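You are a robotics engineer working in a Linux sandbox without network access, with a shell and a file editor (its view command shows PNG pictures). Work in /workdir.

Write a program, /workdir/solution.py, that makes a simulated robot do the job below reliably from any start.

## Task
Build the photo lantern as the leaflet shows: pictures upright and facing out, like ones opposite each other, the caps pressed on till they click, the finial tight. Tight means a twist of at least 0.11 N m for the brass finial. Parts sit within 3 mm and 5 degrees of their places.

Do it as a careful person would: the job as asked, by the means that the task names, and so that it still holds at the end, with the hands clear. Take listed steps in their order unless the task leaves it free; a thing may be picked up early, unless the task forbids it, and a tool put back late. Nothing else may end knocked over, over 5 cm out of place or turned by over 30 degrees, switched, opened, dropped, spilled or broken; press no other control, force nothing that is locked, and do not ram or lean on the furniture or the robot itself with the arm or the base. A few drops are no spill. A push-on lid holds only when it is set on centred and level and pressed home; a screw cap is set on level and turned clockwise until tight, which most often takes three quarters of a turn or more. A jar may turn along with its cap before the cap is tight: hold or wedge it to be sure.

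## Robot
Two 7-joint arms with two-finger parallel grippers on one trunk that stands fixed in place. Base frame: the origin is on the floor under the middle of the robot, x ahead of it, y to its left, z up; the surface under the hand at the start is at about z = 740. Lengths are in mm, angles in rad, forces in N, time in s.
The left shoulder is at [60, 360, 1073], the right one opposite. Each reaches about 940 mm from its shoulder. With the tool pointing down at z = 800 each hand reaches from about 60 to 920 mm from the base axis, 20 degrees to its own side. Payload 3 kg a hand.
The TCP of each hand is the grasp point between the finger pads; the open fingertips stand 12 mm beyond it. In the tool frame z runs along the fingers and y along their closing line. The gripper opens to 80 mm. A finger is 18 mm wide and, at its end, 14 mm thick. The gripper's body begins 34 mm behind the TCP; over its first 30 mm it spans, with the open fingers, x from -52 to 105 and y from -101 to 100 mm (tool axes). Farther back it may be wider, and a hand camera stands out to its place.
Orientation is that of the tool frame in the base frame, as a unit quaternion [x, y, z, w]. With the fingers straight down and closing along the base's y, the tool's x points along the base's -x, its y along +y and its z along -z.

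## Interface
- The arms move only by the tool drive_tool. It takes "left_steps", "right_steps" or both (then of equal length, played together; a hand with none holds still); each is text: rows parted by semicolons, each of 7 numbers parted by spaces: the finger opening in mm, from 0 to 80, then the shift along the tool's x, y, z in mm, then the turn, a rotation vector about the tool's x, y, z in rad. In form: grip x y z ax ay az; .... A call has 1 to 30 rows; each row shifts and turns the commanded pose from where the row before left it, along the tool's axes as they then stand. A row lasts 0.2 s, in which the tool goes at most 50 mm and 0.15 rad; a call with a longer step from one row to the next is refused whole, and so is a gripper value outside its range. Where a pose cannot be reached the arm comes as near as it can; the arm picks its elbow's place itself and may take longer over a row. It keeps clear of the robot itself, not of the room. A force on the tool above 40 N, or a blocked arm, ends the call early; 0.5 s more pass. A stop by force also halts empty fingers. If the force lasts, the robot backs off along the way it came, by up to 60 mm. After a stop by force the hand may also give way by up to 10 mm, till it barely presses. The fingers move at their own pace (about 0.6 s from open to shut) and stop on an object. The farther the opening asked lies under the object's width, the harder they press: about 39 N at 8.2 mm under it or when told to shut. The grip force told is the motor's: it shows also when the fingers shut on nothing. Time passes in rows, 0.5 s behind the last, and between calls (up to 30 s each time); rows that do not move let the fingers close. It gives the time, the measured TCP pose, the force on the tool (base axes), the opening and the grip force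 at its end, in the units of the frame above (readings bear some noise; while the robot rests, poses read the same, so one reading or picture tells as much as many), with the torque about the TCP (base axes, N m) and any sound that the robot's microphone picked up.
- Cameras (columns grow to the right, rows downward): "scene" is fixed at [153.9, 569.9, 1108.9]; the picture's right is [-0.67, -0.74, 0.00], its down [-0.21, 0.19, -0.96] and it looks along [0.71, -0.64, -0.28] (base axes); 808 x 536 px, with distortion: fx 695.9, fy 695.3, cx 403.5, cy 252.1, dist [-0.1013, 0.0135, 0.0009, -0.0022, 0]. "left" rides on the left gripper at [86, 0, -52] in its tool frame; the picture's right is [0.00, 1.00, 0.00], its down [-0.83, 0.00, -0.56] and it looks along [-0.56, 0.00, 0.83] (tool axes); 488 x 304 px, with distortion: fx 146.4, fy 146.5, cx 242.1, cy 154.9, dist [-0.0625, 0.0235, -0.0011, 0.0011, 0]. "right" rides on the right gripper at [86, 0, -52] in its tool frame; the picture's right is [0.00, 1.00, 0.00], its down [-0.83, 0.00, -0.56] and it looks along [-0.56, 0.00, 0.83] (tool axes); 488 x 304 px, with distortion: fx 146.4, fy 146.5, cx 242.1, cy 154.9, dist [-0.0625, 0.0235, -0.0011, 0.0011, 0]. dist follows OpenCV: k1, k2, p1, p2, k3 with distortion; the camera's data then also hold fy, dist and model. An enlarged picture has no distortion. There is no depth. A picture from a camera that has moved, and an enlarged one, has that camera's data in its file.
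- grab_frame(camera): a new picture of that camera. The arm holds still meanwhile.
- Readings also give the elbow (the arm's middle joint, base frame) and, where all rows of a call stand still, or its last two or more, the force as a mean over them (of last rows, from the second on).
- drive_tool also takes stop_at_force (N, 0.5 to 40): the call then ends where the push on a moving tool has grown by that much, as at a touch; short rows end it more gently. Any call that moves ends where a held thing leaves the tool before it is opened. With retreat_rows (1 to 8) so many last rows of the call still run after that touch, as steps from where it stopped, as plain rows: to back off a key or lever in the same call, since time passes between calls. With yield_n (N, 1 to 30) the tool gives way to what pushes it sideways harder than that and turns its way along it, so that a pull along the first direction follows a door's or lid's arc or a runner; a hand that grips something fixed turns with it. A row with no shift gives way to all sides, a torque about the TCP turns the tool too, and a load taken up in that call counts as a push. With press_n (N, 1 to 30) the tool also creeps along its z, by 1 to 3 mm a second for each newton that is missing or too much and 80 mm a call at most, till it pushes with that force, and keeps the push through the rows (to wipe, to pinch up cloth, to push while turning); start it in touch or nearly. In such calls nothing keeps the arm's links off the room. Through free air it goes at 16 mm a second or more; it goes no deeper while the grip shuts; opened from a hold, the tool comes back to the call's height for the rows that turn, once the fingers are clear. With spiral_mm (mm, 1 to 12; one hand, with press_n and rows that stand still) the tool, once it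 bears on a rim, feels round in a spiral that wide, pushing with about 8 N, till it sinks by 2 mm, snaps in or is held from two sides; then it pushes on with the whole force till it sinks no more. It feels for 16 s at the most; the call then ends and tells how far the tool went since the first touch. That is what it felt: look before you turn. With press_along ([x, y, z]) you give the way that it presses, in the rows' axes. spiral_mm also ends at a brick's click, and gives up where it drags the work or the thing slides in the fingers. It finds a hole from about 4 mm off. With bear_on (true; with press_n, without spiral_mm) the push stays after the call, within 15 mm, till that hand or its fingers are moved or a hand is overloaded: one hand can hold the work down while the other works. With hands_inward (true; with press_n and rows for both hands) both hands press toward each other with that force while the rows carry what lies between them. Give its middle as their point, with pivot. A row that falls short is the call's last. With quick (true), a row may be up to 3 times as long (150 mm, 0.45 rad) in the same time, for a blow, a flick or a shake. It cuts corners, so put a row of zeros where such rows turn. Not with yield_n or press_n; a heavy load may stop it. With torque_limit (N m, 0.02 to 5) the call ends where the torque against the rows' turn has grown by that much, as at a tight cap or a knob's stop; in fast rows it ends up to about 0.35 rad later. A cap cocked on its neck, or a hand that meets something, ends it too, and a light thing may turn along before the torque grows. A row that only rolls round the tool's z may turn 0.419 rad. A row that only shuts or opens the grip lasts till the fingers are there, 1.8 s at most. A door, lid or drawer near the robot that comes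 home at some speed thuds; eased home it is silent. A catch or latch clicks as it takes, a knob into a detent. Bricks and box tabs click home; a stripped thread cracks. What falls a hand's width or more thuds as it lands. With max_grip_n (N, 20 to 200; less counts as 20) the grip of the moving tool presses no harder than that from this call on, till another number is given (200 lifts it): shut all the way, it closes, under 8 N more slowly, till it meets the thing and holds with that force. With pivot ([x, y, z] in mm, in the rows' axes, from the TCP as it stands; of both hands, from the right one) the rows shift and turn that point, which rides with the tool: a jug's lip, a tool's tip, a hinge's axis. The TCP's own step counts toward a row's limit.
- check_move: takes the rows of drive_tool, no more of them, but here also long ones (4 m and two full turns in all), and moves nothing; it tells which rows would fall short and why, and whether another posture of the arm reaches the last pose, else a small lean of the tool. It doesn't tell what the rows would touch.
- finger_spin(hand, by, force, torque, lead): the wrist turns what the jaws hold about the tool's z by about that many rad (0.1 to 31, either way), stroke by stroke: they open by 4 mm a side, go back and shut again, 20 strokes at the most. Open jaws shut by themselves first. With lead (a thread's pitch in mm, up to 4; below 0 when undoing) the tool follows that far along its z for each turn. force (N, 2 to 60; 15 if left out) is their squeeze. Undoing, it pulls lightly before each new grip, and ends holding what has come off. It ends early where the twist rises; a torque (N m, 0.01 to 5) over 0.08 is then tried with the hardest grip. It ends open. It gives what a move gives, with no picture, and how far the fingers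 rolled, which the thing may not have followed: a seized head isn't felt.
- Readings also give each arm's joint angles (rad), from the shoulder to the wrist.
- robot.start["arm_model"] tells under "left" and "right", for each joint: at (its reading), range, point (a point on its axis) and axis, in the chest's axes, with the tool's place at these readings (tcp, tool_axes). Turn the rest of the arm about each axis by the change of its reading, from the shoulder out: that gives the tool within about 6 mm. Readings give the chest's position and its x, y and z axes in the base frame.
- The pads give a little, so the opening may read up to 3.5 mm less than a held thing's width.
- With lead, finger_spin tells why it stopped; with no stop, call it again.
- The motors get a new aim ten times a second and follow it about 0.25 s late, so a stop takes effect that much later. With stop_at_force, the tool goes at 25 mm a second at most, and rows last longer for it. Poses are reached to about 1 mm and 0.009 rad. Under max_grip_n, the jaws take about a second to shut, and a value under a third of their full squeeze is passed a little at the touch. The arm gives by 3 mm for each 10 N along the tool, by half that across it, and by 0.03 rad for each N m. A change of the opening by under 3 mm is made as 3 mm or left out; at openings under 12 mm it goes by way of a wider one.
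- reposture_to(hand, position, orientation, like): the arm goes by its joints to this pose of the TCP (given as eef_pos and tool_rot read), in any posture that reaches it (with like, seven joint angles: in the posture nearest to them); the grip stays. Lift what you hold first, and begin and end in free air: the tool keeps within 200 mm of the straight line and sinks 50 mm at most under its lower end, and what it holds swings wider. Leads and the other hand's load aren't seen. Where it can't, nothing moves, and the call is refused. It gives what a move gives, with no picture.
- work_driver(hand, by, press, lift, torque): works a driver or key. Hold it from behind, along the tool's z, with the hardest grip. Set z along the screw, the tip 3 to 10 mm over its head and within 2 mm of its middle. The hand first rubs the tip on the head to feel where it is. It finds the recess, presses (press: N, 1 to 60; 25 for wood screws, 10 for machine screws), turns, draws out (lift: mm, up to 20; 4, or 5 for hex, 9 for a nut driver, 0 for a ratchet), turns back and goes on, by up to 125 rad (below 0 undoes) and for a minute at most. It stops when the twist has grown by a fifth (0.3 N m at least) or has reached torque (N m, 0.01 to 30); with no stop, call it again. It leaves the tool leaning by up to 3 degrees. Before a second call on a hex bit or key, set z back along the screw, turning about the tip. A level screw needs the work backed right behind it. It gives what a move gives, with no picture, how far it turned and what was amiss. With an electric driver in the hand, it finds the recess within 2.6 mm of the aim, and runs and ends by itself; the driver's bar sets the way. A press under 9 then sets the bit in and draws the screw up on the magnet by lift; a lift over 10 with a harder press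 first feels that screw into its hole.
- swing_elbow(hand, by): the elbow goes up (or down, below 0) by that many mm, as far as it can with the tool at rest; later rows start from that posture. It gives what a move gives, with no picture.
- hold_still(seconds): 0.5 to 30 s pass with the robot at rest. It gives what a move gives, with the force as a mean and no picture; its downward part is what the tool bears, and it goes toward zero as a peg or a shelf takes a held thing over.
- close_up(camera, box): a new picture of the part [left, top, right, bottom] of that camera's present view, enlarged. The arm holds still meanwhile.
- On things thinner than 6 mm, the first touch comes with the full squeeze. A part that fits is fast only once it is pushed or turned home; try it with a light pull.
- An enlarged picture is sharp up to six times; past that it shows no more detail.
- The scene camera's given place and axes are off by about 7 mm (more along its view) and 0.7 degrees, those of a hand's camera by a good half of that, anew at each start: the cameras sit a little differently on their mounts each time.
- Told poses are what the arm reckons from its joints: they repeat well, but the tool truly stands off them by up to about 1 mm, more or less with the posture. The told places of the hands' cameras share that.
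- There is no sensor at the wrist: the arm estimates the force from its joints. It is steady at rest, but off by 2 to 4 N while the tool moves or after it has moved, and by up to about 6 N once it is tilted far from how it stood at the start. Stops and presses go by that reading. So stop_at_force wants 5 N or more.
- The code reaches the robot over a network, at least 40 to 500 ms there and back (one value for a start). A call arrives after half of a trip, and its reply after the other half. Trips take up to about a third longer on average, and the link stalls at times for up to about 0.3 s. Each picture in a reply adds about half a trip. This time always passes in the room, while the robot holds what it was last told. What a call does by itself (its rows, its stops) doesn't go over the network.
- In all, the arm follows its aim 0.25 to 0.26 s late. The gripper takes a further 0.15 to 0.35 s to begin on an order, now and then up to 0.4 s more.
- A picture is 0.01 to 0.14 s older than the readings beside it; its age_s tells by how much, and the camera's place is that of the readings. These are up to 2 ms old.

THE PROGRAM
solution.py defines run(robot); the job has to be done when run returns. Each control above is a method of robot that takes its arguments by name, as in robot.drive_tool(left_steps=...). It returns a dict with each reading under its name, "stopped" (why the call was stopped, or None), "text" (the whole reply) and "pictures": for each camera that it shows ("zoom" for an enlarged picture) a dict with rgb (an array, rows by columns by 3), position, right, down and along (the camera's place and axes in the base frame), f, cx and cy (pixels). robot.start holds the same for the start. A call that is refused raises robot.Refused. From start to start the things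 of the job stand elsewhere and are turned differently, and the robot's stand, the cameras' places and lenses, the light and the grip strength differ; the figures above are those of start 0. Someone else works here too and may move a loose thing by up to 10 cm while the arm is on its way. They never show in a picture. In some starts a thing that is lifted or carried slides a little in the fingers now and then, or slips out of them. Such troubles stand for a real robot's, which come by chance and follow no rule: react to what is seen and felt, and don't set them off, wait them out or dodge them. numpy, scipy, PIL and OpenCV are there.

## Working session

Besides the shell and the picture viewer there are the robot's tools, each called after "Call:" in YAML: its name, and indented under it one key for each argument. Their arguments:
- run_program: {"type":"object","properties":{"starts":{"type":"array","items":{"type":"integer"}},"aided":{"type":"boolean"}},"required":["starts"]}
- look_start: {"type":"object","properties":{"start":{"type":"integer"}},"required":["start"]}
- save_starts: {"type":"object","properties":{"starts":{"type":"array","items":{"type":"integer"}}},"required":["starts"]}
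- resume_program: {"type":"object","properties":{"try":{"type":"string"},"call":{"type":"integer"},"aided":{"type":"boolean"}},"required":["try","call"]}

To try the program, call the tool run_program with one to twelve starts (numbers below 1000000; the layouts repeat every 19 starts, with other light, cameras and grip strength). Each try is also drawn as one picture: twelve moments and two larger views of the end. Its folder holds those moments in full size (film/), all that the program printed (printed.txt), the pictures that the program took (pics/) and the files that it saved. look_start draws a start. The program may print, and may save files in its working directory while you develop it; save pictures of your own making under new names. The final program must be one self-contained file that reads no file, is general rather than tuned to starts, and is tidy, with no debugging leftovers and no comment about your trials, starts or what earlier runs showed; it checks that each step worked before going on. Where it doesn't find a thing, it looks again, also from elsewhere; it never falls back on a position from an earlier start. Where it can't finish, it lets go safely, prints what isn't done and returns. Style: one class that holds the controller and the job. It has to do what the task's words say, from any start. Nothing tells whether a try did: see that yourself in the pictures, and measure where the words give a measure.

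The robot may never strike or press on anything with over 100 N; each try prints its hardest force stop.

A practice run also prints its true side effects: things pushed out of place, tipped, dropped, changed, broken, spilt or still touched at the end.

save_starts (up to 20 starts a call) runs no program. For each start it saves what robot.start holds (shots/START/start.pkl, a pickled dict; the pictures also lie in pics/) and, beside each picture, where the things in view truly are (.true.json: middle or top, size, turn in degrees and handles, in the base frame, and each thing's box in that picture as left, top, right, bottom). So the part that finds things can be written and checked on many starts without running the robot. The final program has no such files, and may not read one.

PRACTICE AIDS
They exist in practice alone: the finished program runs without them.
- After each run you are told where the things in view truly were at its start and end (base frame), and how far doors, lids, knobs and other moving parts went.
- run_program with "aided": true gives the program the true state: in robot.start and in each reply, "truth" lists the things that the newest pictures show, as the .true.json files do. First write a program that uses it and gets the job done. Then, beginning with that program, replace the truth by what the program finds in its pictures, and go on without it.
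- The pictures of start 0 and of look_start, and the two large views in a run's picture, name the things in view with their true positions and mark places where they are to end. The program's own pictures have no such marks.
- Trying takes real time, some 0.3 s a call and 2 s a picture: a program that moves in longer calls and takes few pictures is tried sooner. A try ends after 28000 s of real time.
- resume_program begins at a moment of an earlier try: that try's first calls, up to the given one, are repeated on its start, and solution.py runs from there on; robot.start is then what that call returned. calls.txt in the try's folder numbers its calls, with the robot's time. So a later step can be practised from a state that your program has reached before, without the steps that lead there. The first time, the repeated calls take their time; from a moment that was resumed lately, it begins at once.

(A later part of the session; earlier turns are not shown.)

```bash
cd /workdir/dev && sed -n 620,1000p p5_job.py
```

```text
                return
            plans = self.survey(outlook, [thing for thing in self.things if thing.kind not in harmless])
            places = [(max(abs(T[1, 3]) - 420, 0) / 100 + 0.3 * self.over_base(T[:3, 3]) - score, T @ resting(kind, lean))
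                      for lean in RESTS[kind][1] for score, T in propose(plans, kind, 5, fallen_look(kind, lean))]
            for _, T in sorted(places, key=first):
                guess = item(kind, T)
                fresh = all(math.dist(middle_of(guess)[:2], at) > 16 for at in tried) and not self.behind_leaflet(T)
                if self.missing(kind) and fresh and len(tried) < 2 * attempt + 1 and not self.is_known(guess):
                    tried.append(middle_of(guess)[:2])
                    self.examine(guess)

    def forget(self, things):
        self.things = [thing for thing in self.things if all(thing is not other for other in things)]

    def all_of(self, *kinds):
        return [thing for thing in self.things if thing.kind in kinds]

    def loose(self, *kinds):
        return [thing for thing in self.lying_about() if thing.kind in kinds and thing.seat is None]

    def standing(self, *kinds):
        return [thing for thing in self.loose(*kinds) if not has_fallen(thing)]

    def built(self):
        return [thing for thing in self.things if thing.seat is not None]

    def missing(self, kind):
        return max(KIT[kind].count - len(self.all_of(kind)), 0)

    # ------------------------------------------------------------ learning how the cameras sit

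    def calibrate_on_fingers(self, hand):
        """Views of the finger pads tell where the camera sits on its mount; gives their sightings."""
        self.park(self.other(hand))
        self.travel(hand, tool_pose((620, 190 * hand.side, self.table + 290), tilt=12 * DEG))
        sightings = []
        for opening in (40, 80):
            self.set_grip(hand, opening)
            self.call("hold_still", seconds=0.5)
            for side in (1, -1):
                view = self.snap(hand.name, place(self.tool(hand), (0, side * (opening / 2 + 5), 0)), 26)
                sightings.append(sighting(view, finger_marks(view.opening), view.tool, [("mount", view.told, -1)]))
        for s in sightings:
            s.view.T = s.view.told
        best = (0.7, None)
        for depth in range(-20, 21, 5):
            values = {"mount": np.array([0.0, 0, depth, 0, 0, 0])}
            vote(sightings, values, "mount", {0: (14.4, 0.8), 1: (14.4, 0.8), 2: (3, 1)}, 22)
            refine(sightings, values, {"mount": MOUNT_SPREAD}, (2, 1.5, 1, 0.6))
            best = max(best, (self.judge(sightings, values), values["mount"]), key=first)
        if best[1] is None:
            raise Setback(f"the {hand.name} camera does not show the fingers")
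        self.mounts[hand.name] = best[1]
        return sightings

    def calibrate_on_base(self, hand, sightings):
        """Views of the base from four sides tell how the camera is turned on its mount."""
        self.park(self.other(hand))
        values, spreads = {"mount": self.mounts[hand.name].copy(), "base": np.zeros(6)}, {"mount": MOUNT_SPREAD}
        spreads["base"] = np.array([3, 3, 3, 0, 0, 0.02])
        sightings, base = list(sightings), self.base.T
        for n, (x, y, yaw, tilt) in enumerate([(-100, 0, 0, 28), (-70, -20, 50, 10), (-40, 30, 0, 0), (-30, 70, -85, 5)]):
            at = base[:3, 3] + (x, y * hand.side, 225)
            self.travel(hand, self.drawn_in(hand, tool_pose(at, yaw * hand.side * DEG, tilt * DEG)))
            views = [self.snap_thing(hand.name, self.base, 4), self.snap(hand.name, base[:3, 3] + 64 * UP, 45)]
            T, support = self.locate(self.base, views, 8, 0.04, slack=1.2)
            if support < 0.5 or n and gap(T, base)[0] > 8:
                raise Setback("the base has moved")
            base = self.base.T = T if n == 0 else base
            values[n], spreads[n] = np.zeros(6), POSE_SPREAD
            for view in views:
                view.T = view.told
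                moves = [("base", base, 1), (n, pose(view.tool[:3, 3]), -1), ("mount", view.told, -1)]
                sightings.append(sighting(view, SHAPES["base"], base, moves, view.hands))
        refine(sightings, values, spreads, (3, 2, 1.5, 1, 0.8))
        if min(self.judge(sightings[n:n + 2], values) for n in range(4, 12, 2)) < 0.75:
            raise Setback("the views of the base do not agree")
        self.mounts[hand.name] = values["mount"]
        self.base.T = base @ pose(values["base"][:3], values["base"][3:])
        self.table = self.base.T[2, 3]

    def calibrate_scene(self):
        """A view of the bare base tells how the scene camera stands; it is used only if that fits well."""
        view, rough = self.snap_thing("scene", self.base, 30), {"mount": np.zeros(6)}
        sightings = [self.sight(view, self.base, [("mount", view.told, -1)])]
        vote(sightings, rough, "mount", {0: (32, 0.8), 1: (32, 0.8)}, 45)
        for x, y in itertools.product((0, 3, -3, 6, -6), repeat=2):
            values = {"mount": rough["mount"] + (x, y, 0, 0, 0, 0)}
            refine(sightings, values, {"mount": SCENE_SPREAD}, (4, 3, 2, 1.5, 1, 0.7))
            if self.judge(sightings, values) > 0.85:
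                self.mounts["scene"], self.scene_helps = values["mount"], True
                return

    def get_ready(self):
        """Calibrate what cameras still need it, then find the kit."""
        fresh = [hand for hand in self.hands if not hand.calibrated]
        fingers = {hand.name: self.calibrate_on_fingers(hand) for hand in fresh}
        if fresh:
            self.spot_base()
        for hand in fresh[::-1]:
            self.calibrate_on_base(hand, fingers[hand.name])
            hand.calibrated = True
        self.take_stock()
        if not self.scene_helps and not self.built():
            self.park(self.hands[0])
            self.calibrate_scene()

    # ------------------------------------------------------------ choosing a hand and a grip

    @staticmethod
    def nearness(T, opening, things):
        """How near the hand comes to these things on its way straight down to T."""
        back = inv(T)
        points = [place(back @ thing.T, SKINS[thing.kind]) for thing in things
                  if np.linalg.norm(thing.T[:3, 3] - T[:3, 3]) < (700 if thing.kind == "leaflet" else 330)]
        points = np.vstack(points + [np.zeros((0, 3))])
        x, y, z = points.T
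        near = (np.abs(x - 28) < 100 + 130 * abs(T[2, 0])) & (np.abs(y) < 122) & (z < 32)
        return box_distance(hand_boxes(opening), points[near], -T[2, :3])

    def wrist_room(self, hand, T, things):
        """How near the wrist comes to these things, the table and the wall on the right."""
        balls = self.wrist(hand, T)
        room = min(balls[:, 2].min() - self.table, balls[:, 1].min() - WALL + 10)
        for thing in things if balls[:, 2].min() < self.table + 260 else ():
            room = min(room, cdist(balls, place(thing.T, SKINS[thing.kind][::3])).min() - 12)
        return room - WRIST_RADIUS

    def clearance(self, hand, T, opening, things):
        """How near hand and wrist come to these things, the table, the wall and what lies at the bench's left end."""
        x, y, z = place(T, hand_corners(opening)).T
        left_end = np.maximum(max(WORK_Y[1], T[1, 3] + 30) - y, z - self.table - 90)
        room = min(z.min() - self.table + 2, y.min() - WORK_Y[0], left_end.min(), self.wrist_room(hand, T, things))
        return min(room, self.nearness(T, opening, things)) if room > 0 else room

    def strain(self, hand, T, rise):
        """How awkward a tool pose is for the arm, with the way straight up from it; infinite out of reach."""
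        stretch = max(self.stretch(hand, raised(T, h)) for h in (0, rise))
        twist = abs(self.twist(hand, T)[1]) / DEG
        if stretch > FULL_STRETCH or twist > 152 or T[2, 2] > -0.45:
            return math.inf
        bend = self.bend(hand, T) / DEG
        cost = (max(stretch - 685, 0) / 14) ** 2 + (max(twist - 90, 0) / 45) ** 2 + (max(bend - 12, 0) / 8) ** 2
        return cost + (stretch + twist) / 400 if bend < 30 else math.inf

    def easiest_of(self, hand, ways, opening, things, rise):
        """The least awkward of some (cost, tool pose) that keeps clear of things, as (effort, tool pose)."""
        best = (math.inf, None)
        for cost, tool in sorted(((cost + self.strain(hand, tool, rise), tool) for cost, tool in ways),
                                 key=first):
            if cost >= best[0]:
                break
            room = self.clearance(hand, tool, opening, things)
            cost += max(9 - room, 0) ** 2 / 16 if room > 1 else math.inf
            cost += 8 * sum((np.abs(tool - T) < (0.13, 0.13, 0.13, 8)).all() for T in self.failed)
            if cost < best[0]:
                best = (cost, tool)
        return best

    def easiest(self, hand, thing, T, grip, rise, leans=(0,)):
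        """The least awkward of the like ways to put the tool to a thing at T."""
        kit = KIT[thing.kind]
        things = [other for other in self.things
                  if other is not thing and not (thing is self.base and other.seat is not None)]
        ways = [(abs(lean) * 0.6, T @ pose(turn=(0, 0, 2 * math.pi * k / kit.folds)) @ grip @ pose(turn=(lean * DEG, 0, 0)))
                for lean, k in itertools.product(leans, range(kit.folds))]
        return self.easiest_of(hand, ways, kit.width + kit.spare, things, rise)

    def plan(self, things, goals, spots=None):
        """For each goal and thing, the best free hand and grip to take the thing and put it there."""
        kit = KIT[things[0].kind]
        spots = spots or kit.spots
        leans = range(-18, 19) if things[0].kind in PANES else (0,)
        plans = [[Record(cost=math.inf) for _ in things] for _ in goals]
        for tilt in sorted(range(-kit.tilt, kit.tilt + 1, 5), key=abs):
            for hand, yaw, spot in itertools.product(self.hands, kit.yaws, spots):
                cost = (tilt / 20) ** 2 + (0.5 if spot != spots[0] else 0)
                grip = raised(tool_pose(spot, yaw * DEG, tilt * DEG), kit.height + finger_depth(tilt) - FINGER_TIP)
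                taking = functools.cache(lambda i: self.easiest(hand, things[i], things[i].T, grip, 30, leans))
                for goal, row in zip(goals, plans):
                    if hand.load or cost + 3 >= max(plan.cost for plan in row):
                        continue
                    effort, put = self.easiest(hand, things[0], goal, grip, kit.entry + 10)
                    for i, thing in enumerate(things):
                        if cost + effort + 1.5 < row[i].cost and cost + effort + taking(i)[0] < row[i].cost:
                            row[i] = make_plan(cost + effort + taking(i)[0], hand, thing, taking(i)[1], put, grip)
        return plans

    def handle(self, thing, goal, spots=None):
        plan = self.plan([thing], [goal], spots)[0][0]
        if plan.cost == math.inf:
            raise Setback(f"no grip reaches the {thing.kind}")
        return plan

    def free_seats(self, kind):
        """The sets of seats that the loose things of a kind may still go to."""
        built = self.built()
        if kind not in PANES:
            return [[seat for seat in KIT[kind].seats
                     if not any(thing.kind == kind and gap(thing.seat, seat)[0] < 1 for thing in built)]]
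        sets = []
        for pair in (SIDES[0::2], SIDES[1::2]):
            there = {i: thing.kind for thing in built if thing.kind in PANES
                     for i, seat in enumerate(pair) if gap(thing.seat, seat)[0] < 1}
            if set(there.values()) <= {kind} and len(there) == sum(thing.kind == kind for thing in built):
                sets.append([seat for i, seat in enumerate(pair) if i not in there])
        return sets

    def share_out(self, kind, seats):
        """Plans that pair the loose things of a kind with these seats: as many as can be, at the least effort."""
        loose = self.standing(kind)
        if not loose:
            raise Setback(f"no standing {kind} is to be seen")
        plans = self.plan(loose, [self.base.T @ seat for seat in seats])
        for seat, row in zip(seats, plans):
            for plan in row:
                plan.host, plan.seat, plan.cost = self.base, seat, min(plan.cost, OUT_OF_REACH)
        return [plans[i][k] for i, k in zip(*linear_sum_assignment([[plan.cost for plan in row] for row in plans]))]

    def allot(self, kind):
        """The least effort to build in what is loose of a kind, with the plans for that."""
        options = []
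        for n, seats in enumerate(self.free_seats(kind)):
            plans = self.share_out(kind, seats)
            later = []
            if kind == "dog" and len(seats) == 2 and self.standing("hills"):
                later = self.share_out("hills", SIDES[1 - n::2])
            options.append((sum(plan.cost for plan in plans + later) + 6 * n, plans + later))
        return min(options, key=first)

    def choose(self, kind):
        """The plan for the next standing thing of a kind, if there is one: the far seats come first."""
        if not self.standing(kind):
            return None
        effort, plans = self.allot(kind)
        if max(plan.cost for plan in plans) > AWKWARD and self.draw_in(kind, effort):
            effort, plans = self.allot(kind)
        plans = [plan for plan in plans if plan.cost < OUT_OF_REACH and plan.thing.kind == kind]
        return max(plans, key=lambda plan: (self.base.T @ plan.seat)[0, 3], default=None)

    # ------------------------------------------------------------ taking a part

    def follow(self, plan, views, reach):
        """Look at the thing that is to be taken; gives the tool pose that takes it."""
        thing, before = plan.thing, plan.thing.T @ plan.take
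        views.append(self.snap_thing(plan.hand.name, thing, reach + 4))
        T, support = self.locate(thing, views, reach, 0.015 * reach, slack=0.7, blind=None)
        if support is None:
            return before
        if support < 0.6:
            near = self.locate(thing, views, 2, 0.03, slack=0.7)
            T, support = near if near[1] > support - 0.1 * has_fallen(thing) else (T, support)
        if support < (0.3 if has_fallen(thing) else 0.5):
            thing.doubtful = True
            raise Setback(f"the {thing.kind} is not where it was")
        if thing.kind in PANES and not plan.edgewise and not has_fallen(thing):
            top = place(T, (0, 0, KIT[thing.kind].height))
            T = upright(*top[:2], T[2, 3], yaw_of(T))
        self.shift_thing(thing, T)
        return T @ plan.take

    def reach_for(self, plan):
        """Put the open fingers round a thing, looking at it on the way."""
        hand, thing = plan.hand, plan.thing
        self.park(self.other(hand))
        self.handled, hand.grip = thing, plan.opening
        goal, views = thing.T @ plan.take, []
        if thing.kind in PANES and not plan.edgewise:
            self.travel(hand, pose(-80 * thing.T[:3, 0]) @ goal)
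            goal = self.follow(plan, views, 8)
        self.travel(hand, goal)
        goal = self.follow(plan, views, 4 if views else 8)
        over = place(thing.T, SKINS[thing.kind])[:, 2].max() - goal[2, 3] + 22
        stopped = self.go(hand, [raised(goal, max(over, 12))], 30, stop_at_force=15)
        if not stopped:
            goal = self.follow(plan, views, 4)
            stopped = self.straddle(plan, goal) if plan.edgewise else self.go(hand, [goal], 12, stop_at_force=9)
        if stopped or gap(self.tool(hand), goal)[0] > 4 and not plan.edgewise:
            raise Setback(f"the hand does not get down to the {thing.kind}")

    def straddle(self, plan, goal):
        """A pane is nearly as wide as the open fingers: one goes down and nudges it along while the other follows.

        Tells whether they were stopped short.
        """
        hand, T, across = plan.hand, plan.thing.T, goal[:3, 1]
        for nudge in self.free_shifts([plan.thing], 5, math.atan2(across[1], across[0]) / DEG + np.array([0, 180])):
            across = -np.sign(nudge @ across) * across
        normal = -np.sign(T[:3, 0] @ goal[:3, 2]) * T[:3, 0]
        hinge = goal[:3, 3] + 40 * across - normal * (normal @ (goal - T)[:3, 3])
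        stages = ((3, -6, 0.06), (3, 1.7, 0.06), (-1.2, 1.7, 0.06), (-3.2, 1.7, 0), (-3.6, 6, 0))
        path = [pose(hinge + aside * across - depth * normal, roll * np.cross(normal, across)) @ pose(-hinge) @ goal
                for aside, depth, roll in stages]
        for leg, step, force in ((path[:1], 12, 9), (path[1:4], 1.0, 13), (path[4:], 1.2, 7)):
            if self.go(hand, leg, step, stop_at_force=force):
                break
        depth = normal @ (goal - self.tool(hand))[:3, 3]
        plan.hold = pose(depth * normal @ goal[:3, :3]) @ inv(plan.grip)
        return depth < 0.6 or gap(self.tool(hand), goal)[1] > 0.035

    def grasp(self, plan):
        """Close the fingers on a thing; a grip that fails is shunned in later plans."""
        self.failed.append(plan.thing.T @ plan.take)
        self.reach_for(plan)
        self.set_grip(plan.hand, 0, GENTLE if plan.edgewise else KIT[plan.thing.kind].squeeze)
        if not self.grips(plan):
            plan.thing.doubtful = True
            raise Setback(f"the fingers missed the {plan.thing.kind}")
        self.failed.pop()

    def take(self, plan):
        hand = plan.hand
        self.grasp(plan)
        hand.load, hand.hold, hand.plan = plan.thing, plan.hold, plan
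        if self.go(hand, [raised(hand.aim, 20)], 5):
            raise Setback(f"the {plan.thing.kind} does not come up")

    def let_go(self, plan):
        hand = plan.hand
        hand.load = None
        self.set_grip(hand, KIT[plan.thing.kind].width + 10 if plan.host is self.base else plan.opening)
        self.go(hand, [raised(hand.aim, 30)], 15)

    # ------------------------------------------------------------ drawing near what is out of reach

    def footprint(self, things):
        points = np.vstack([place(thing.T, SKINS[thing.kind]) for thing in things])
        return points[points[:, 2] < max(self.table + 30, points[:, 2].min() + 5)]

    def free_moves(self, movers, moves, ignored=()):
        """Of some (shift, turn), those that keep things on the table and no nearer than 6 mm or now to others."""
        own, pivot = self.footprint(movers), (*middle_of(movers[0])[:2], 0)
        bottom = min(place(mover.T, SKINS[mover.kind])[:, 2].min() for mover in movers)
        paths = [(move, np.array([place(slid(pivot, *move, s), own)[:, :2] for s in np.linspace(0, 1, 11)]))
                 for move in moves if np.percentile(own[:, 0], 20) + move[0][0] > TABLE_EDGE + 10 or move[0][0] > -1]
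        for other in self.lying_about() + self.underlays:
            if all(other is not thing for thing in (*movers, *ignored)):
                points = self.footprint([other])
                for some in (points, points[points[:, 2] > bottom + 4]):
                    tree = KDTree(some[:, :2])
                    touches = [np.isfinite(tree.query(path, distance_upper_bound=6)[0]).sum(axis=1) for _, path in paths]
                    paths = [path for path, touch in zip(paths, touches) if touch.max() <= 1.15 * touch[0]]
        return [move for move, _ in paths]

    def free_shifts(self, movers, distance, headings, ignored=()):
        moves = [(distance * np.array([math.cos(a * DEG), math.sin(a * DEG), 0]), 0) for a in headings]
        return [shift for shift, _ in self.free_moves(movers, moves, ignored)]

    def lantern(self):
        """The base and what is built on it, beginning with what it is best pulled by."""
        return sorted([self.base] + self.built(), key=lambda thing: (*HANDLES, thing.kind).index(thing.kind))

    def drag(self, movers, shift):
        """Pull things along the bench by the first of them that a hand can take; the base by its foremost rod."""
        rod = [(*max(CORNERS, key=lambda at: self.base.T[:3, :2] @ at @ shift), 0)]
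        plans = (self.plan([thing], [thing.T], rod if thing is self.base else None)[0][0] for thing in movers
                 if thing.kind in HANDLES and (thing.fast or thing.seat is None))
        plan = next((plan for plan in plans if plan.cost < math.inf), None)
        if not plan:
            raise Setback("no grip reaches what is to be pulled")
        self.grasp(plan)
        self.go(plan.hand, [pose(shift + 3 * unit(shift)) @ plan.hand.aim], 4, stop_at_force=25)
        self.let_go(plan)
        for mover in movers:
            mover.T = pose(shift) @ mover.T
        self.take_stock()

    def draw_in(self, kind, effort):
        """Pull a kind's holder or else the base a little nearer, if that eases the reach; tells whether it did."""
        groups = {}
        shoulder = self.nearest_hand(middle_of(self.standing(kind)[0])).shoulder
        for holder, kinds in HOLDERS.items():
            if kind in kinds and holder not in self.drawn:
                held = self.standing(*kinds)
                hardest = max(held, key=lambda thing: math.dist(thing.T[:3, 3], shoulder))
                groups[holder] = sorted(held, key=lambda thing: gap(thing.T, hardest.T)[0] or math.inf)
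                groups[holder] += self.all_of(holder)
        if effort > OUT_OF_REACH - 1:
            groups["base"] = self.lantern()
        best = (effort - 4, None, None)
        for distance in (22, 40, 70, 105):
```

```bash
cd /workdir/dev && sed -n 1000,1370p p5_job.py
```

```text
        for distance in (22, 40, 70, 105):
            for name, movers in groups.items():
                if distance <= 40 or name == "base" and best[0] > OUT_OF_REACH - 9:
                    for shift in self.free_shifts(movers, distance, range(120, 241, 30)):
                        with supposing(movers, [pose(shift) @ mover.T for mover in movers]):
                            cost = self.allot(kind)[0] + 0.1 * distance + 3 * (name == "base")
                        best = min(best, (cost, name, shift), key=first)
        _, name, shift = best
        if name:
            self.drag(groups[name], shift)
            self.drawn.add(name)
        return bool(name)

    # ------------------------------------------------------------ setting up what has fallen over

    def room_round(self, spots, thing):
        """How much room a thing would have round it at these places; low neighbours matter less."""
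        room = np.full(len(spots), 120.0)
        for other in self.things + self.underlays:
            if other is not thing:
                points = place(other.T, SKINS[other.kind])
                away = KDTree(points[:, :2]).query(spots)[0]
                spare = np.maximum(away - np.linalg.norm(np.ptp(SKINS[thing.kind], axis=0)) / 2, 0)
                room = np.minimum(room, away + 2 * spare * (points[:, 2].max() < self.table + 40))
        return room

    def free_spots(self, hand, thing, standing):
        """Up to four places on the table, handy for this arm, where a thing has most room to stand or to lie."""
        spots = np.array([(x, y * hand.side) for x in range(600, 781, 10) for y in range(-140, 371, 10)], float)
        room = np.minimum(self.room_round(spots, thing), 2 * (spots[:, 0] - TABLE_EDGE) - 50)
        merit = room - 0.08 * np.linalg.norm(spots - (660, 220 * hand.side), axis=1)
        need = np.linalg.norm(np.ptp(SKINS[thing.kind], axis=0)) / 2
        if standing:
            need = min(need, np.linalg.norm(SKINS[thing.kind][:, :2], axis=1).max() + 12)
        merit[room < max(need, 25)] = -np.inf
        best = []
        while len(best) < 4 and merit.max() > -np.inf:
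            best.append(spots[merit.argmax()])
            merit[np.linalg.norm(spots - best[-1], axis=1) < 60] = -np.inf
        return best

    @staticmethod
    def over_floor(at, floor, yaw, tilt):
        """The tool at a place, or as much over it as the fingers need; yaw and tilt in degrees."""
        return tool_pose((*at[:2], max(at[2], floor + finger_depth(tilt) + 1.5)), yaw * DEG, tilt * DEG)

    def ways_to_set_up(self, thing):
        """Ways to take a fallen thing and to tilt the tool afterwards, as (cost, tool pose, opening, later tilts).

        Taken across its axis, it is turned toward upright: so far that it drops on its foot, or else onto its side.
        """
        kit, points, tilts = KIT[thing.kind], SKINS[thing.kind], range(-60, 61, 5)
        ends = [thing.T] + [thing.T @ pose(2 * MIDDLES[thing.kind], (math.pi, 0, 0))] * (thing.kind in TWO_ENDED)
        for T, skew, tilt in itertools.product(ends, range(0, 360, 15), tilts):
            lean, yaw = lean_of(T) / DEG, heading_of(T) / DEG + skew
            if has_fallen(thing) and (skew % 180 == 0 or lean > 170):
                left = {last: abs(lean + (last - tilt) * (1 if skew == 180 else -1)) for last in tilts}
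                later = {last: left[last] / 4 if left[last] <= kit.topple else 25 + abs(left[last] - 90) / 2
                         for last in tilts}
                take = self.over_floor(place(T, (0, 0, kit.waist)), self.floor_under(thing), yaw, tilt)
                for narrow in (0, 7):
                    opening = min(80.0, np.ptp(points[:, 1]) + kit.spare - narrow)
                    yield (tilt / 40) ** 2 + narrow / 2, take, opening, later

    def ways_to_move(self, thing):
        """The like of ways_to_set_up for a thing that is hemmed in or far off: taken askew or short, and only moved."""
        kit, points, floor = KIT[thing.kind], place(thing.T, SKINS[thing.kind]), self.floor_under(thing)
        slender = thing.kind == "post" and has_fallen(thing)
        skews = [skew for skew in range(0, 360, 15) if abs(wrap(skew, 180)) <= kit.skew or not has_fallen(thing)]
        for along, lean in itertools.product((0, 19, -19, 38, -38), (0, 15, -15)) if slender else [(0, 0)]:
            at = place(thing.T, (0, 0, SKINS[thing.kind][:, 2].mean() + along))
            for skew, tilt in itertools.product(skews, range(-60, 61, 10)):
                take = self.over_floor(at, floor + abs(lean) / 2.5, heading_of(thing.T) / DEG + skew, tilt)
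                take = take @ pose(turn=(lean * DEG, 0, 0))
                x, y, z = place(inv(take), points).T
                y, z = y[np.abs(x) < 10], z[np.abs(x) < 10]
                for short, spare in ((0, 12), (0, 6), (5, 6), (10, 6)) if len(y) else ():
                    reached = y[z + short < FINGER_TIP - 2]
                    if np.ptp(y) + spare <= 80 and len(reached) and np.ptp(reached) > (0.8 if lean else 0.97) * np.ptp(y):
                        cost = (tilt / 40) ** 2 + 44 + abs(wrap(skew, 90)) / 5 + short - spare / 3 + abs(along) / 10
                        yield (cost + abs(lean) / 2, take @ pose((0, (y.min() + y.max()) / 2, -short)),
                               np.ptp(y) + spare, {tilt: 0})

    def floor_under(self, thing):
        """How low the fingers may reach beside a thing."""
        bottom = place(thing.T, SKINS[thing.kind])[:, 2].min()
        return max(bottom + (bottom > self.table + 6), self.table)

    def plan_setting_up(self, thing):
        """The best plan to take a thing to a free spot; if it is to lie there, then so that it can be stood up next."""
        @functools.cache
        def next_effort(x, y, heading):
            ways = [(0, self.over_floor((x, y, 0), self.table, heading + skew, tilt)) for skew, tilt in ((180, 30), (0, -55))]
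            return min(self.easiest_of(hand, ways, KIT[thing.kind].width + 20, others, 30)[0] for hand in self.hands)

        @functools.cache
        def putting(side, height, tilt, opening, heading):
            puts = [(n + (tilt / 40) ** 2 + (0 if heading is None else next_effort(*spot, (yaw + heading) % 360)),
                     self.over_floor((*spot, self.table + height), self.table, yaw, tilt))
                    for n, spot in enumerate(spots[side, heading is None]) for yaw in range(0, 360, 30)]
            return self.easiest_of(self.hands[side < 0], puts, opening, others, 30)

        others = [other for other in self.things if other is not thing]
        spots = {(hand.side, stands): self.free_spots(hand, thing, stands)
                 for hand in self.hands for stands in (False, True)}
        best = Record(cost=math.inf)
        ways = sorted([*self.ways_to_set_up(thing), *self.ways_to_move(thing)], key=first)
        for (cost, take, opening, later), hand in itertools.product(ways, self.hands):
            if cost + 3 >= best.cost:
                break
            cost = self.easiest_of(hand, [(cost, take)], opening, self.things, 30)[0]
            grip = inv(thing.T) @ take
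            for tilt in sorted(later, key=later.get):
                if cost + later[tilt] + 1.5 < best.cost:
                    held = tool_pose((0, 0, 0), 0, tilt * DEG) @ inv(grip)
                    stands = lean_of(held) <= KIT[thing.kind].topple * DEG
                    effort, put = putting(hand.side, round(-place(held, SKINS[thing.kind])[:, 2].min()), tilt, opening,
                                          None if stands else 15 * round(heading_of(held) / DEG / 15))
                    if cost + later[tilt] + effort < best.cost:
                        best = make_plan(cost + later[tilt] + effort, hand, thing, take, put, grip)
                        best.origin, best.opening, best.widths = put @ best.hold, opening, (5, opening - 2)
        return best

    def plan_by_edges(self, thing):
        """The best plan to take a fallen pane by its side edges and stand it in the rack.

        Where no grip allows that, it is laid on a free spot so that the next grip will.
        """
        others = [other for other in self.things if other is not thing]
        best, slots = Record(cost=math.inf), self.free_slots(thing)

        def edge_grip(face, end, height, tilt):
            on_face = pose((1.2 * face, 0, height), (0, face * math.pi / 2, 0)) @ upright(0, 0, 0, (face * end > 0) * math.pi)
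            return on_face @ tool_pose((0, 0, finger_depth(tilt)), 0, tilt * DEG)

        @functools.cache
        def lying(face):
            """Handy poses on the table with this face up, and the effort to take it from there."""
            flat = spun(thing.kind, pose(-MIDDLES[thing.kind]), (0, -face * math.pi / 2, 0))
            poses = [upright(*spot, self.table + 1.2, yaw * DEG) @ flat
                     for spot in self.free_spots(self.hands[0], thing, False) for yaw in range(0, 360, 15)]
            again = [self.easiest_of(self.hands[0], [(30, T @ edge_grip(face, 1, 76, -50))], 84, others, 30)[0] for T in poses]
            return [(cost, T) for cost, T in zip(again, poses) if cost < math.inf]

        shapes = itertools.product(self.hands, (1, -1), (1, -1), (76, 60, 43, 26, 10), range(-50, 26, 5))
        for hand, face, end, height, tilt in shapes:
            grip = edge_grip(face, end, height, tilt)
            cost = (tilt / 40) ** 2 + abs(height - 43) / 40
            cost, take = self.easiest_of(hand, [(cost, thing.T @ grip)], 84, others, 30)
            goals = [(max(tilt + 45, 0) + max(self.remoteness((rack.T @ slot)[:3, 3]) - 730, 0) / 8, rack.T @ slot, rack, slot)
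                     for rack, slot in slots if height > 43]
            if cost + 30 < best.cost:
                goals += [(extra, T, None, None) for extra, T in lying(face)]
            for extra, T, host, seat in goals:
                if cost + extra + 1.5 < best.cost:
                    effort, put = self.easiest_of(hand, [(cost + extra, T @ grip)], 80, others, 30)
                    if effort < best.cost:
                        best = make_plan(effort, hand, thing, take, put, grip)
                        best.host, best.seat, best.entry, best.origin = host, seat, GROOVE, thing.T if host else T
                        best.edgewise, best.opening, best.widths = True, 80.0, (74, 79.4)
        return best

    def plan_by_faces(self, thing):
        """The best plan to take a pane by the faces at whichever edge is up, and to let it tip over on a free spot."""
        others = [other for other in self.things if other is not thing]
        best, opening = Record(cost=math.inf), KIT[thing.kind].width + KIT[thing.kind].spare
        leaning = [(n, upright(*spot, self.table, yaw * DEG) @ pose((-40, 0, 0), (0, 20 * DEG, 0)))
                   for n, spot in enumerate(self.free_spots(self.hands[0], thing, False)) for yaw in range(0, 360, 30)]
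        shapes = itertools.product(self.hands, range(4), range(-30, 31, 15), (13, 7), (90, -90), range(-45, 46, 15))
        for hand, edge, aside, depth, yaw, tilt in shapes:
            stance = spun(thing.kind, np.eye(4), (edge * math.pi / 2, 0, 0))
            heights = place(stance, SKINS[thing.kind])[:, 2]
            stance = raised(stance, -heights.min())
            grip = inv(stance) @ tool_pose((0, aside, np.ptp(heights) - depth + finger_depth(tilt)), yaw * DEG, tilt * DEG)
            cost = 60 + (tilt / 40) ** 2 + abs(aside) / 25 - depth / 2
            takes = [(cost + abs(lean) / 5, thing.T @ grip @ pose(turn=(lean * DEG, 0, 0))) for lean in (0, 10, -10)]
            cost, take = self.easiest_of(hand, takes, opening, others, 30)
            if cost + 1.5 < best.cost:
                effort, put = self.easiest_of(hand, [(cost + n, T @ stance @ grip) for n, T in leaning], opening, others, 30)
                if effort < best.cost:
                    best = make_plan(effort, hand, thing, take, put, grip)
                    best.origin = put @ best.hold
        return best

    def plan_move(self, thing):
        if thing.kind not in PANES:
            return self.plan_setting_up(thing)
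        plan = self.plan_by_edges(thing)
        return plan if plan.cost < math.inf or abs(thing.T[2, 0]) > 0.8 else self.plan_by_faces(thing)

    @staticmethod
    def tips_at(at, yaw, tilt):
        """The tool with the lowest edge of its fingertips at a place; yaw and tilt in degrees."""
        return tool_pose(at, yaw * DEG, tilt * DEG) @ pose((-9 * np.sign(tilt), 0, -FINGER_TIP))

    def ways_to_push(self, thing):
        """Ways to push a thing along with the shut fingertips, to most room first: (effort, hand, tool, shift)."""
        @functools.cache
        def starts(x, y):
            """The tool poses just behind the thing for a push along (x, y), as (effort, hand, tool pose)."""
            band = points[np.abs((points - middle) @ (y, -x, 0)) < 10]
            rear = band[np.argmin(band @ (x, y, 0))]
            behind = middle[:2] + ((rear - middle) @ (x, y, 0) - 20) * np.array([x, y])
            floors = [self.table] + [rear[2] - 4, rear[2] - 1] * int(rear[2] > self.table + 12)
            ways = []
            for floor, yaw, tilt, hand in itertools.product(floors, range(0, 360, 15), range(-50, 51, 10), self.hands):
                tool = self.tips_at((*behind, floor), yaw, tilt)
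                cost = (floor - self.table) / 3 + (tilt / 40) ** 2
                ways.append((self.easiest_of(hand, [(cost, tool)], 0, self.things, 30)[0], hand, tool))
            return sorted((way for way in ways if way[0] < math.inf), key=first)

        others = [other for other in self.things if other is not thing]
        points, middle = place(thing.T, SKINS[thing.kind]), middle_of(thing)
        rolls = KIT[thing.kind].folds > 4 and has_fallen(thing)
        headings = (heading_of(thing.T) if has_fallen(thing) else yaw_of(thing.T)) / DEG + np.arange(0, 360, 22.5)
        shifts = [shift for distance in (20, 35, 55, 85, 120) for shift in self.free_shifts([thing], distance, headings)
                  if not rolls or abs(np.cross(shift, thing.T[:3, 2])[2]) < 22]
        ends = middle[:2] + np.reshape(shifts, (-1, 3))[:, :2]
        merits = self.room_round(ends, thing) - np.maximum(np.abs(ends - (660, 0)) - (0, 300), 0).sum(axis=1)
        for shift in (shifts[k] for k in np.argsort(-merits)):
            for effort, hand, tool in starts(*unit(shift)[:2].round(3)):
                path = [pose(s * (shift + 8 * unit(shift))) @ tool for s in (0.25, 0.5, 0.75, 1)]
                if all(self.easiest_of(hand, [(0, T)], 0, others, 30)[0] < math.inf for T in path):
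                    yield effort, hand, tool, shift
                    break

    def touch_down(self, thing, hand, tool, beyond):
        """Lower the shut fingertips to a pose and so far beyond it; tells whether they touched."""
        self.park(self.other(hand))
        self.handled, hand.grip = thing, 0.0
        self.failed.append(tool)
        self.travel(hand, tool)
        self.go(hand, [raised(tool, 25)], 30, stop_at_force=9)
        return self.go(hand, [raised(tool, -beyond)], 2, stop_at_force=7)

    def push(self, thing, hand, tool, shift):
        start = raised(hand.aim, 0.7) if self.touch_down(thing, hand, tool, 5) else tool
        lead = self.nearness(start, 0, [thing]) + 3
        thing.T, thing.doubtful = self.settled(thing, pose(shift)), True
        self.go(hand, [start])
        self.go(hand, [pose(shift + lead * unit(shift)) @ start], 4, stop_at_force=15)
        self.go(hand, [pose(-3 * unit(shift)) @ hand.aim, raised(hand.aim, 30)], 10)
        self.take_stock()

    def pressing_points(self, thing):
        """Places on top of a lying thing where a push downward does not tip it."""
        points = place(thing.T, SKINS[thing.kind])
        others = self.footprint([other for other in self.lying_about() if other is not thing])
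        borne = points[(points[:, 2] < self.table + 2.5) | (KDTree(others).query(points)[0] < 5), :2]
        if len(borne) < 3 or thing.kind not in ("post", *PANES) or np.ptp(points[:, 2]) > 40:
            return []
        hull, across = cv2.convexHull(borne.astype(np.float32)), (-27, 0, 27) if thing.kind in PANES else (0,)
        spots = place(thing.T, [MIDDLES[thing.kind] + (0, y, z) for y in across for z in (-34, -17, 0, 17, 34)])
        return [spot + UP * np.ptp(SKINS[thing.kind][:, 0]) / 2 for spot in spots
                if cv2.pointPolygonTest(hull, spot[:2].tolist(), True) > 1]

    def ways_to_slide(self, thing):
        """Ways to press on a lying thing with the shut fingertips and take it along: (effort, hand, tool, move)."""
        others, middle, holds = [other for other in self.things if other is not thing], middle_of(thing), []
        for spot, yaw, tilt in itertools.product(self.pressing_points(thing), range(0, 360, 15), range(-50, 51, 10)):
            tool = raised(self.tips_at(spot, yaw, tilt), 2.5)
            for hand in self.hands:
                cost = (tilt / 40) ** 2 + math.dist(spot, middle) / 20
                holds.append((self.easiest_of(hand, [(cost, tool)], 0, self.things, 20)[0], hand, tool))
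        holds = sorted((hold for hold in holds if hold[0] < math.inf), key=first)
        holds = holds[::1 + len(holds) // 40]
        moves = [(distance * np.array([math.cos(a * DEG), math.sin(a * DEG), 0]), turn * DEG)
                 for distance in (20, 40, 70, 110) for a in range(0, 360, 20) for turn in (0, 15, -15, 35, -35, 60, -60)
                 if abs(turn) <= distance]
        moves = self.free_moves([thing], moves) if holds else []
        for move in sorted(moves, key=lambda move: self.remoteness(middle + move[0]) + 10 * abs(move[1])):
            for effort, hand, tool in holds:
                path = [slid(middle, *move, s) @ tool for s in (1, 0.5, 0.75, 0.25)]
                if all(self.easiest_of(hand, [(0, T)], 0, others, 20)[0] < math.inf for T in path):
                    yield effort, hand, tool, slid(middle, *move)
                    break

    def slide(self, thing, hand, tool, move):
        self.touch_down(thing, hand, tool, 8)
        thing.T, thing.doubtful = self.settled(thing, move), True
        self.press(hand, 8, [STILL] * 4)
        self.press(hand, 8, self.rows_to(hand, [move @ hand.aim], 2.5))
        self.go(hand, [raised(hand.aim, 30)], 10)
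        self.take_stock()

    def remoteness(self, at):
        return math.dist(at[:2], self.nearest_hand(at).shoulder[:2])

    def settled(self, thing, move):
        """How a thing would lie after a move: on the bare table, once it is off what props it."""
        T = move @ thing.T
        others = self.footprint([other for other in self.lying_about() if other is not thing])
        if KDTree(others[:, :2]).query(place(T, SKINS[thing.kind])[:, :2])[0].min() < 2:
            return T
        return self.on_table(thing.kind, T)

    def on_table(self, kind, T):
        """The pose, let down on the table; a pane lies flat there."""
        if kind in PANES:
            normal = math.copysign(1, T[2, 0]) * T[:3, 0]
            T = spun(kind, T, unit(np.cross(normal, UP)) @ T[:3, :3] * math.acos(min(normal[2], 1)))
        return raised(T, self.table - place(T, SKINS[kind])[:, 2].min())

    def ways_to_clear(self, other):
        """Plans that take a standing thing elsewhere, each with its goal: a pane to another slot, others to a free spot."""
        if other.kind in PANES:
            goals = [(rack.T @ slot, rack, slot) for rack, slot in self.free_slots(other)
                     if gap(rack.T @ slot, other.T)[0] > 50 and gap(rack.T @ slot, other.T)[1] < 1]
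        else:
            spots = self.free_spots(self.nearest_hand(middle_of(other)), other, True)[:2]
            goals = [(upright(*spot, self.table, yaw_of(other.T)), None, None) for spot in spots]
        for (T, host, seat), (plan,) in zip(goals, self.plan([other], [T for T, _, _ in goals])):
            if plan.cost < math.inf:
                plan.host, plan.seat, plan.entry = host, seat, GROOVE
                plan.origin = other.T if host else plan.put @ inv(plan.take)
                yield plan, T

    def ways_to_give_way(self, thing):
        """Shifts of the lantern away from a thing, each with the small parts that have to be cleared for it."""
        movers, away = self.lantern(), self.base.T[:3, 3] - middle_of(thing)
        small = [other for other in self.loose("cap", "finial", "roof") if other is not thing and not has_fallen(other)]
        for distance in (25, 45, 70, 100) if np.linalg.norm(away) < 230 else ():
            for shift in self.free_shifts(movers, distance, range(0, 360, 30), small):
                if shift @ unit(away) > 0.3 * distance:
                    yield shift, [other for other in small if not self.free_moves(
                        movers, [(shift, 0)], [rest for rest in self.lying_about() if rest is not other])]

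    def shift_lantern(self, shift, hindrances):
        """Clear the way, then pull the lantern along."""
        underlays, self.underlays = self.underlays, self.underlays + [item("base", pose(shift) @ self.base.T)]
        plans = [plan for other in hindrances[:1] for plan, _ in self.ways_to_clear(other)]
        self.underlays = underlays
        if plans:
            self.relocate(plans[0])
        elif hindrances:
            raise Setback(f"the {hindrances[0].kind} is in the lantern's way")
        else:
            self.drag(self.lantern(), shift)

    @staticmethod
    def distance(thing, other):
        """How far a thing's middle is from another thing, seen from above."""
        return np.linalg.norm(place(other.T, SKINS[other.kind])[:, :2] - middle_of(thing)[:2], axis=1).min()

    def prospect(self, thing, movers, poses):
        """The effort to take a thing once some things have other poses; if no grip will do, how bad its place is."""
        with supposing(movers, poses):
            middle = middle_of(thing)
            crowding = sum(max(130 - self.distance(thing, other), 0) * np.ptp(SKINS[other.kind][:, 2]) / 500
                           for other in self.loose("base", *STEPS) if other is not thing)
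            excess = max(self.remoteness(middle) - 770, 0) + max(abs(middle[1]) - 340, 0) + middle[2] - self.table
            return min(self.plan_move(thing).cost, 90 + excess / 2 + crowding)

    def remedies_for(self, thing):
        """What may be done for a thing that no grip reaches, as (cost, method, arguments)."""
        for effort, hand, tool, shift in itertools.islice(self.ways_to_push(thing), 12):
            cost = self.prospect(thing, [thing], [self.settled(thing, pose(shift))]) + np.linalg.norm(shift) / 8
            yield cost + effort, self.push, (thing, hand, tool, shift)
        for effort, hand, tool, move in itertools.islice(self.ways_to_slide(thing), 30):
            cost = self.prospect(thing, [thing], [self.settled(thing, move)]) + gap(tool, move @ tool)[0] / 12
            yield cost + effort, self.slide, (thing, hand, tool, move)
        for other in self.loose(*STEPS):
            if other is not thing and not has_fallen(other) and self.distance(thing, other) < 110:
                for plan, T in self.ways_to_clear(other):
                    yield self.prospect(thing, [other], [T]) + plan.cost / 2 + 8, self.relocate, (plan,)
        lantern = self.lantern()
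        for shift, hindrances in self.ways_to_give_way(thing):
            cost = self.prospect(thing, lantern, [pose(shift) @ mover.T for mover in lantern]) + np.linalg.norm(shift) / 8
            yield cost + 12 + 5 * len(hindrances), self.shift_lantern, (shift, hindrances)

    def make_room(self, thing):
```

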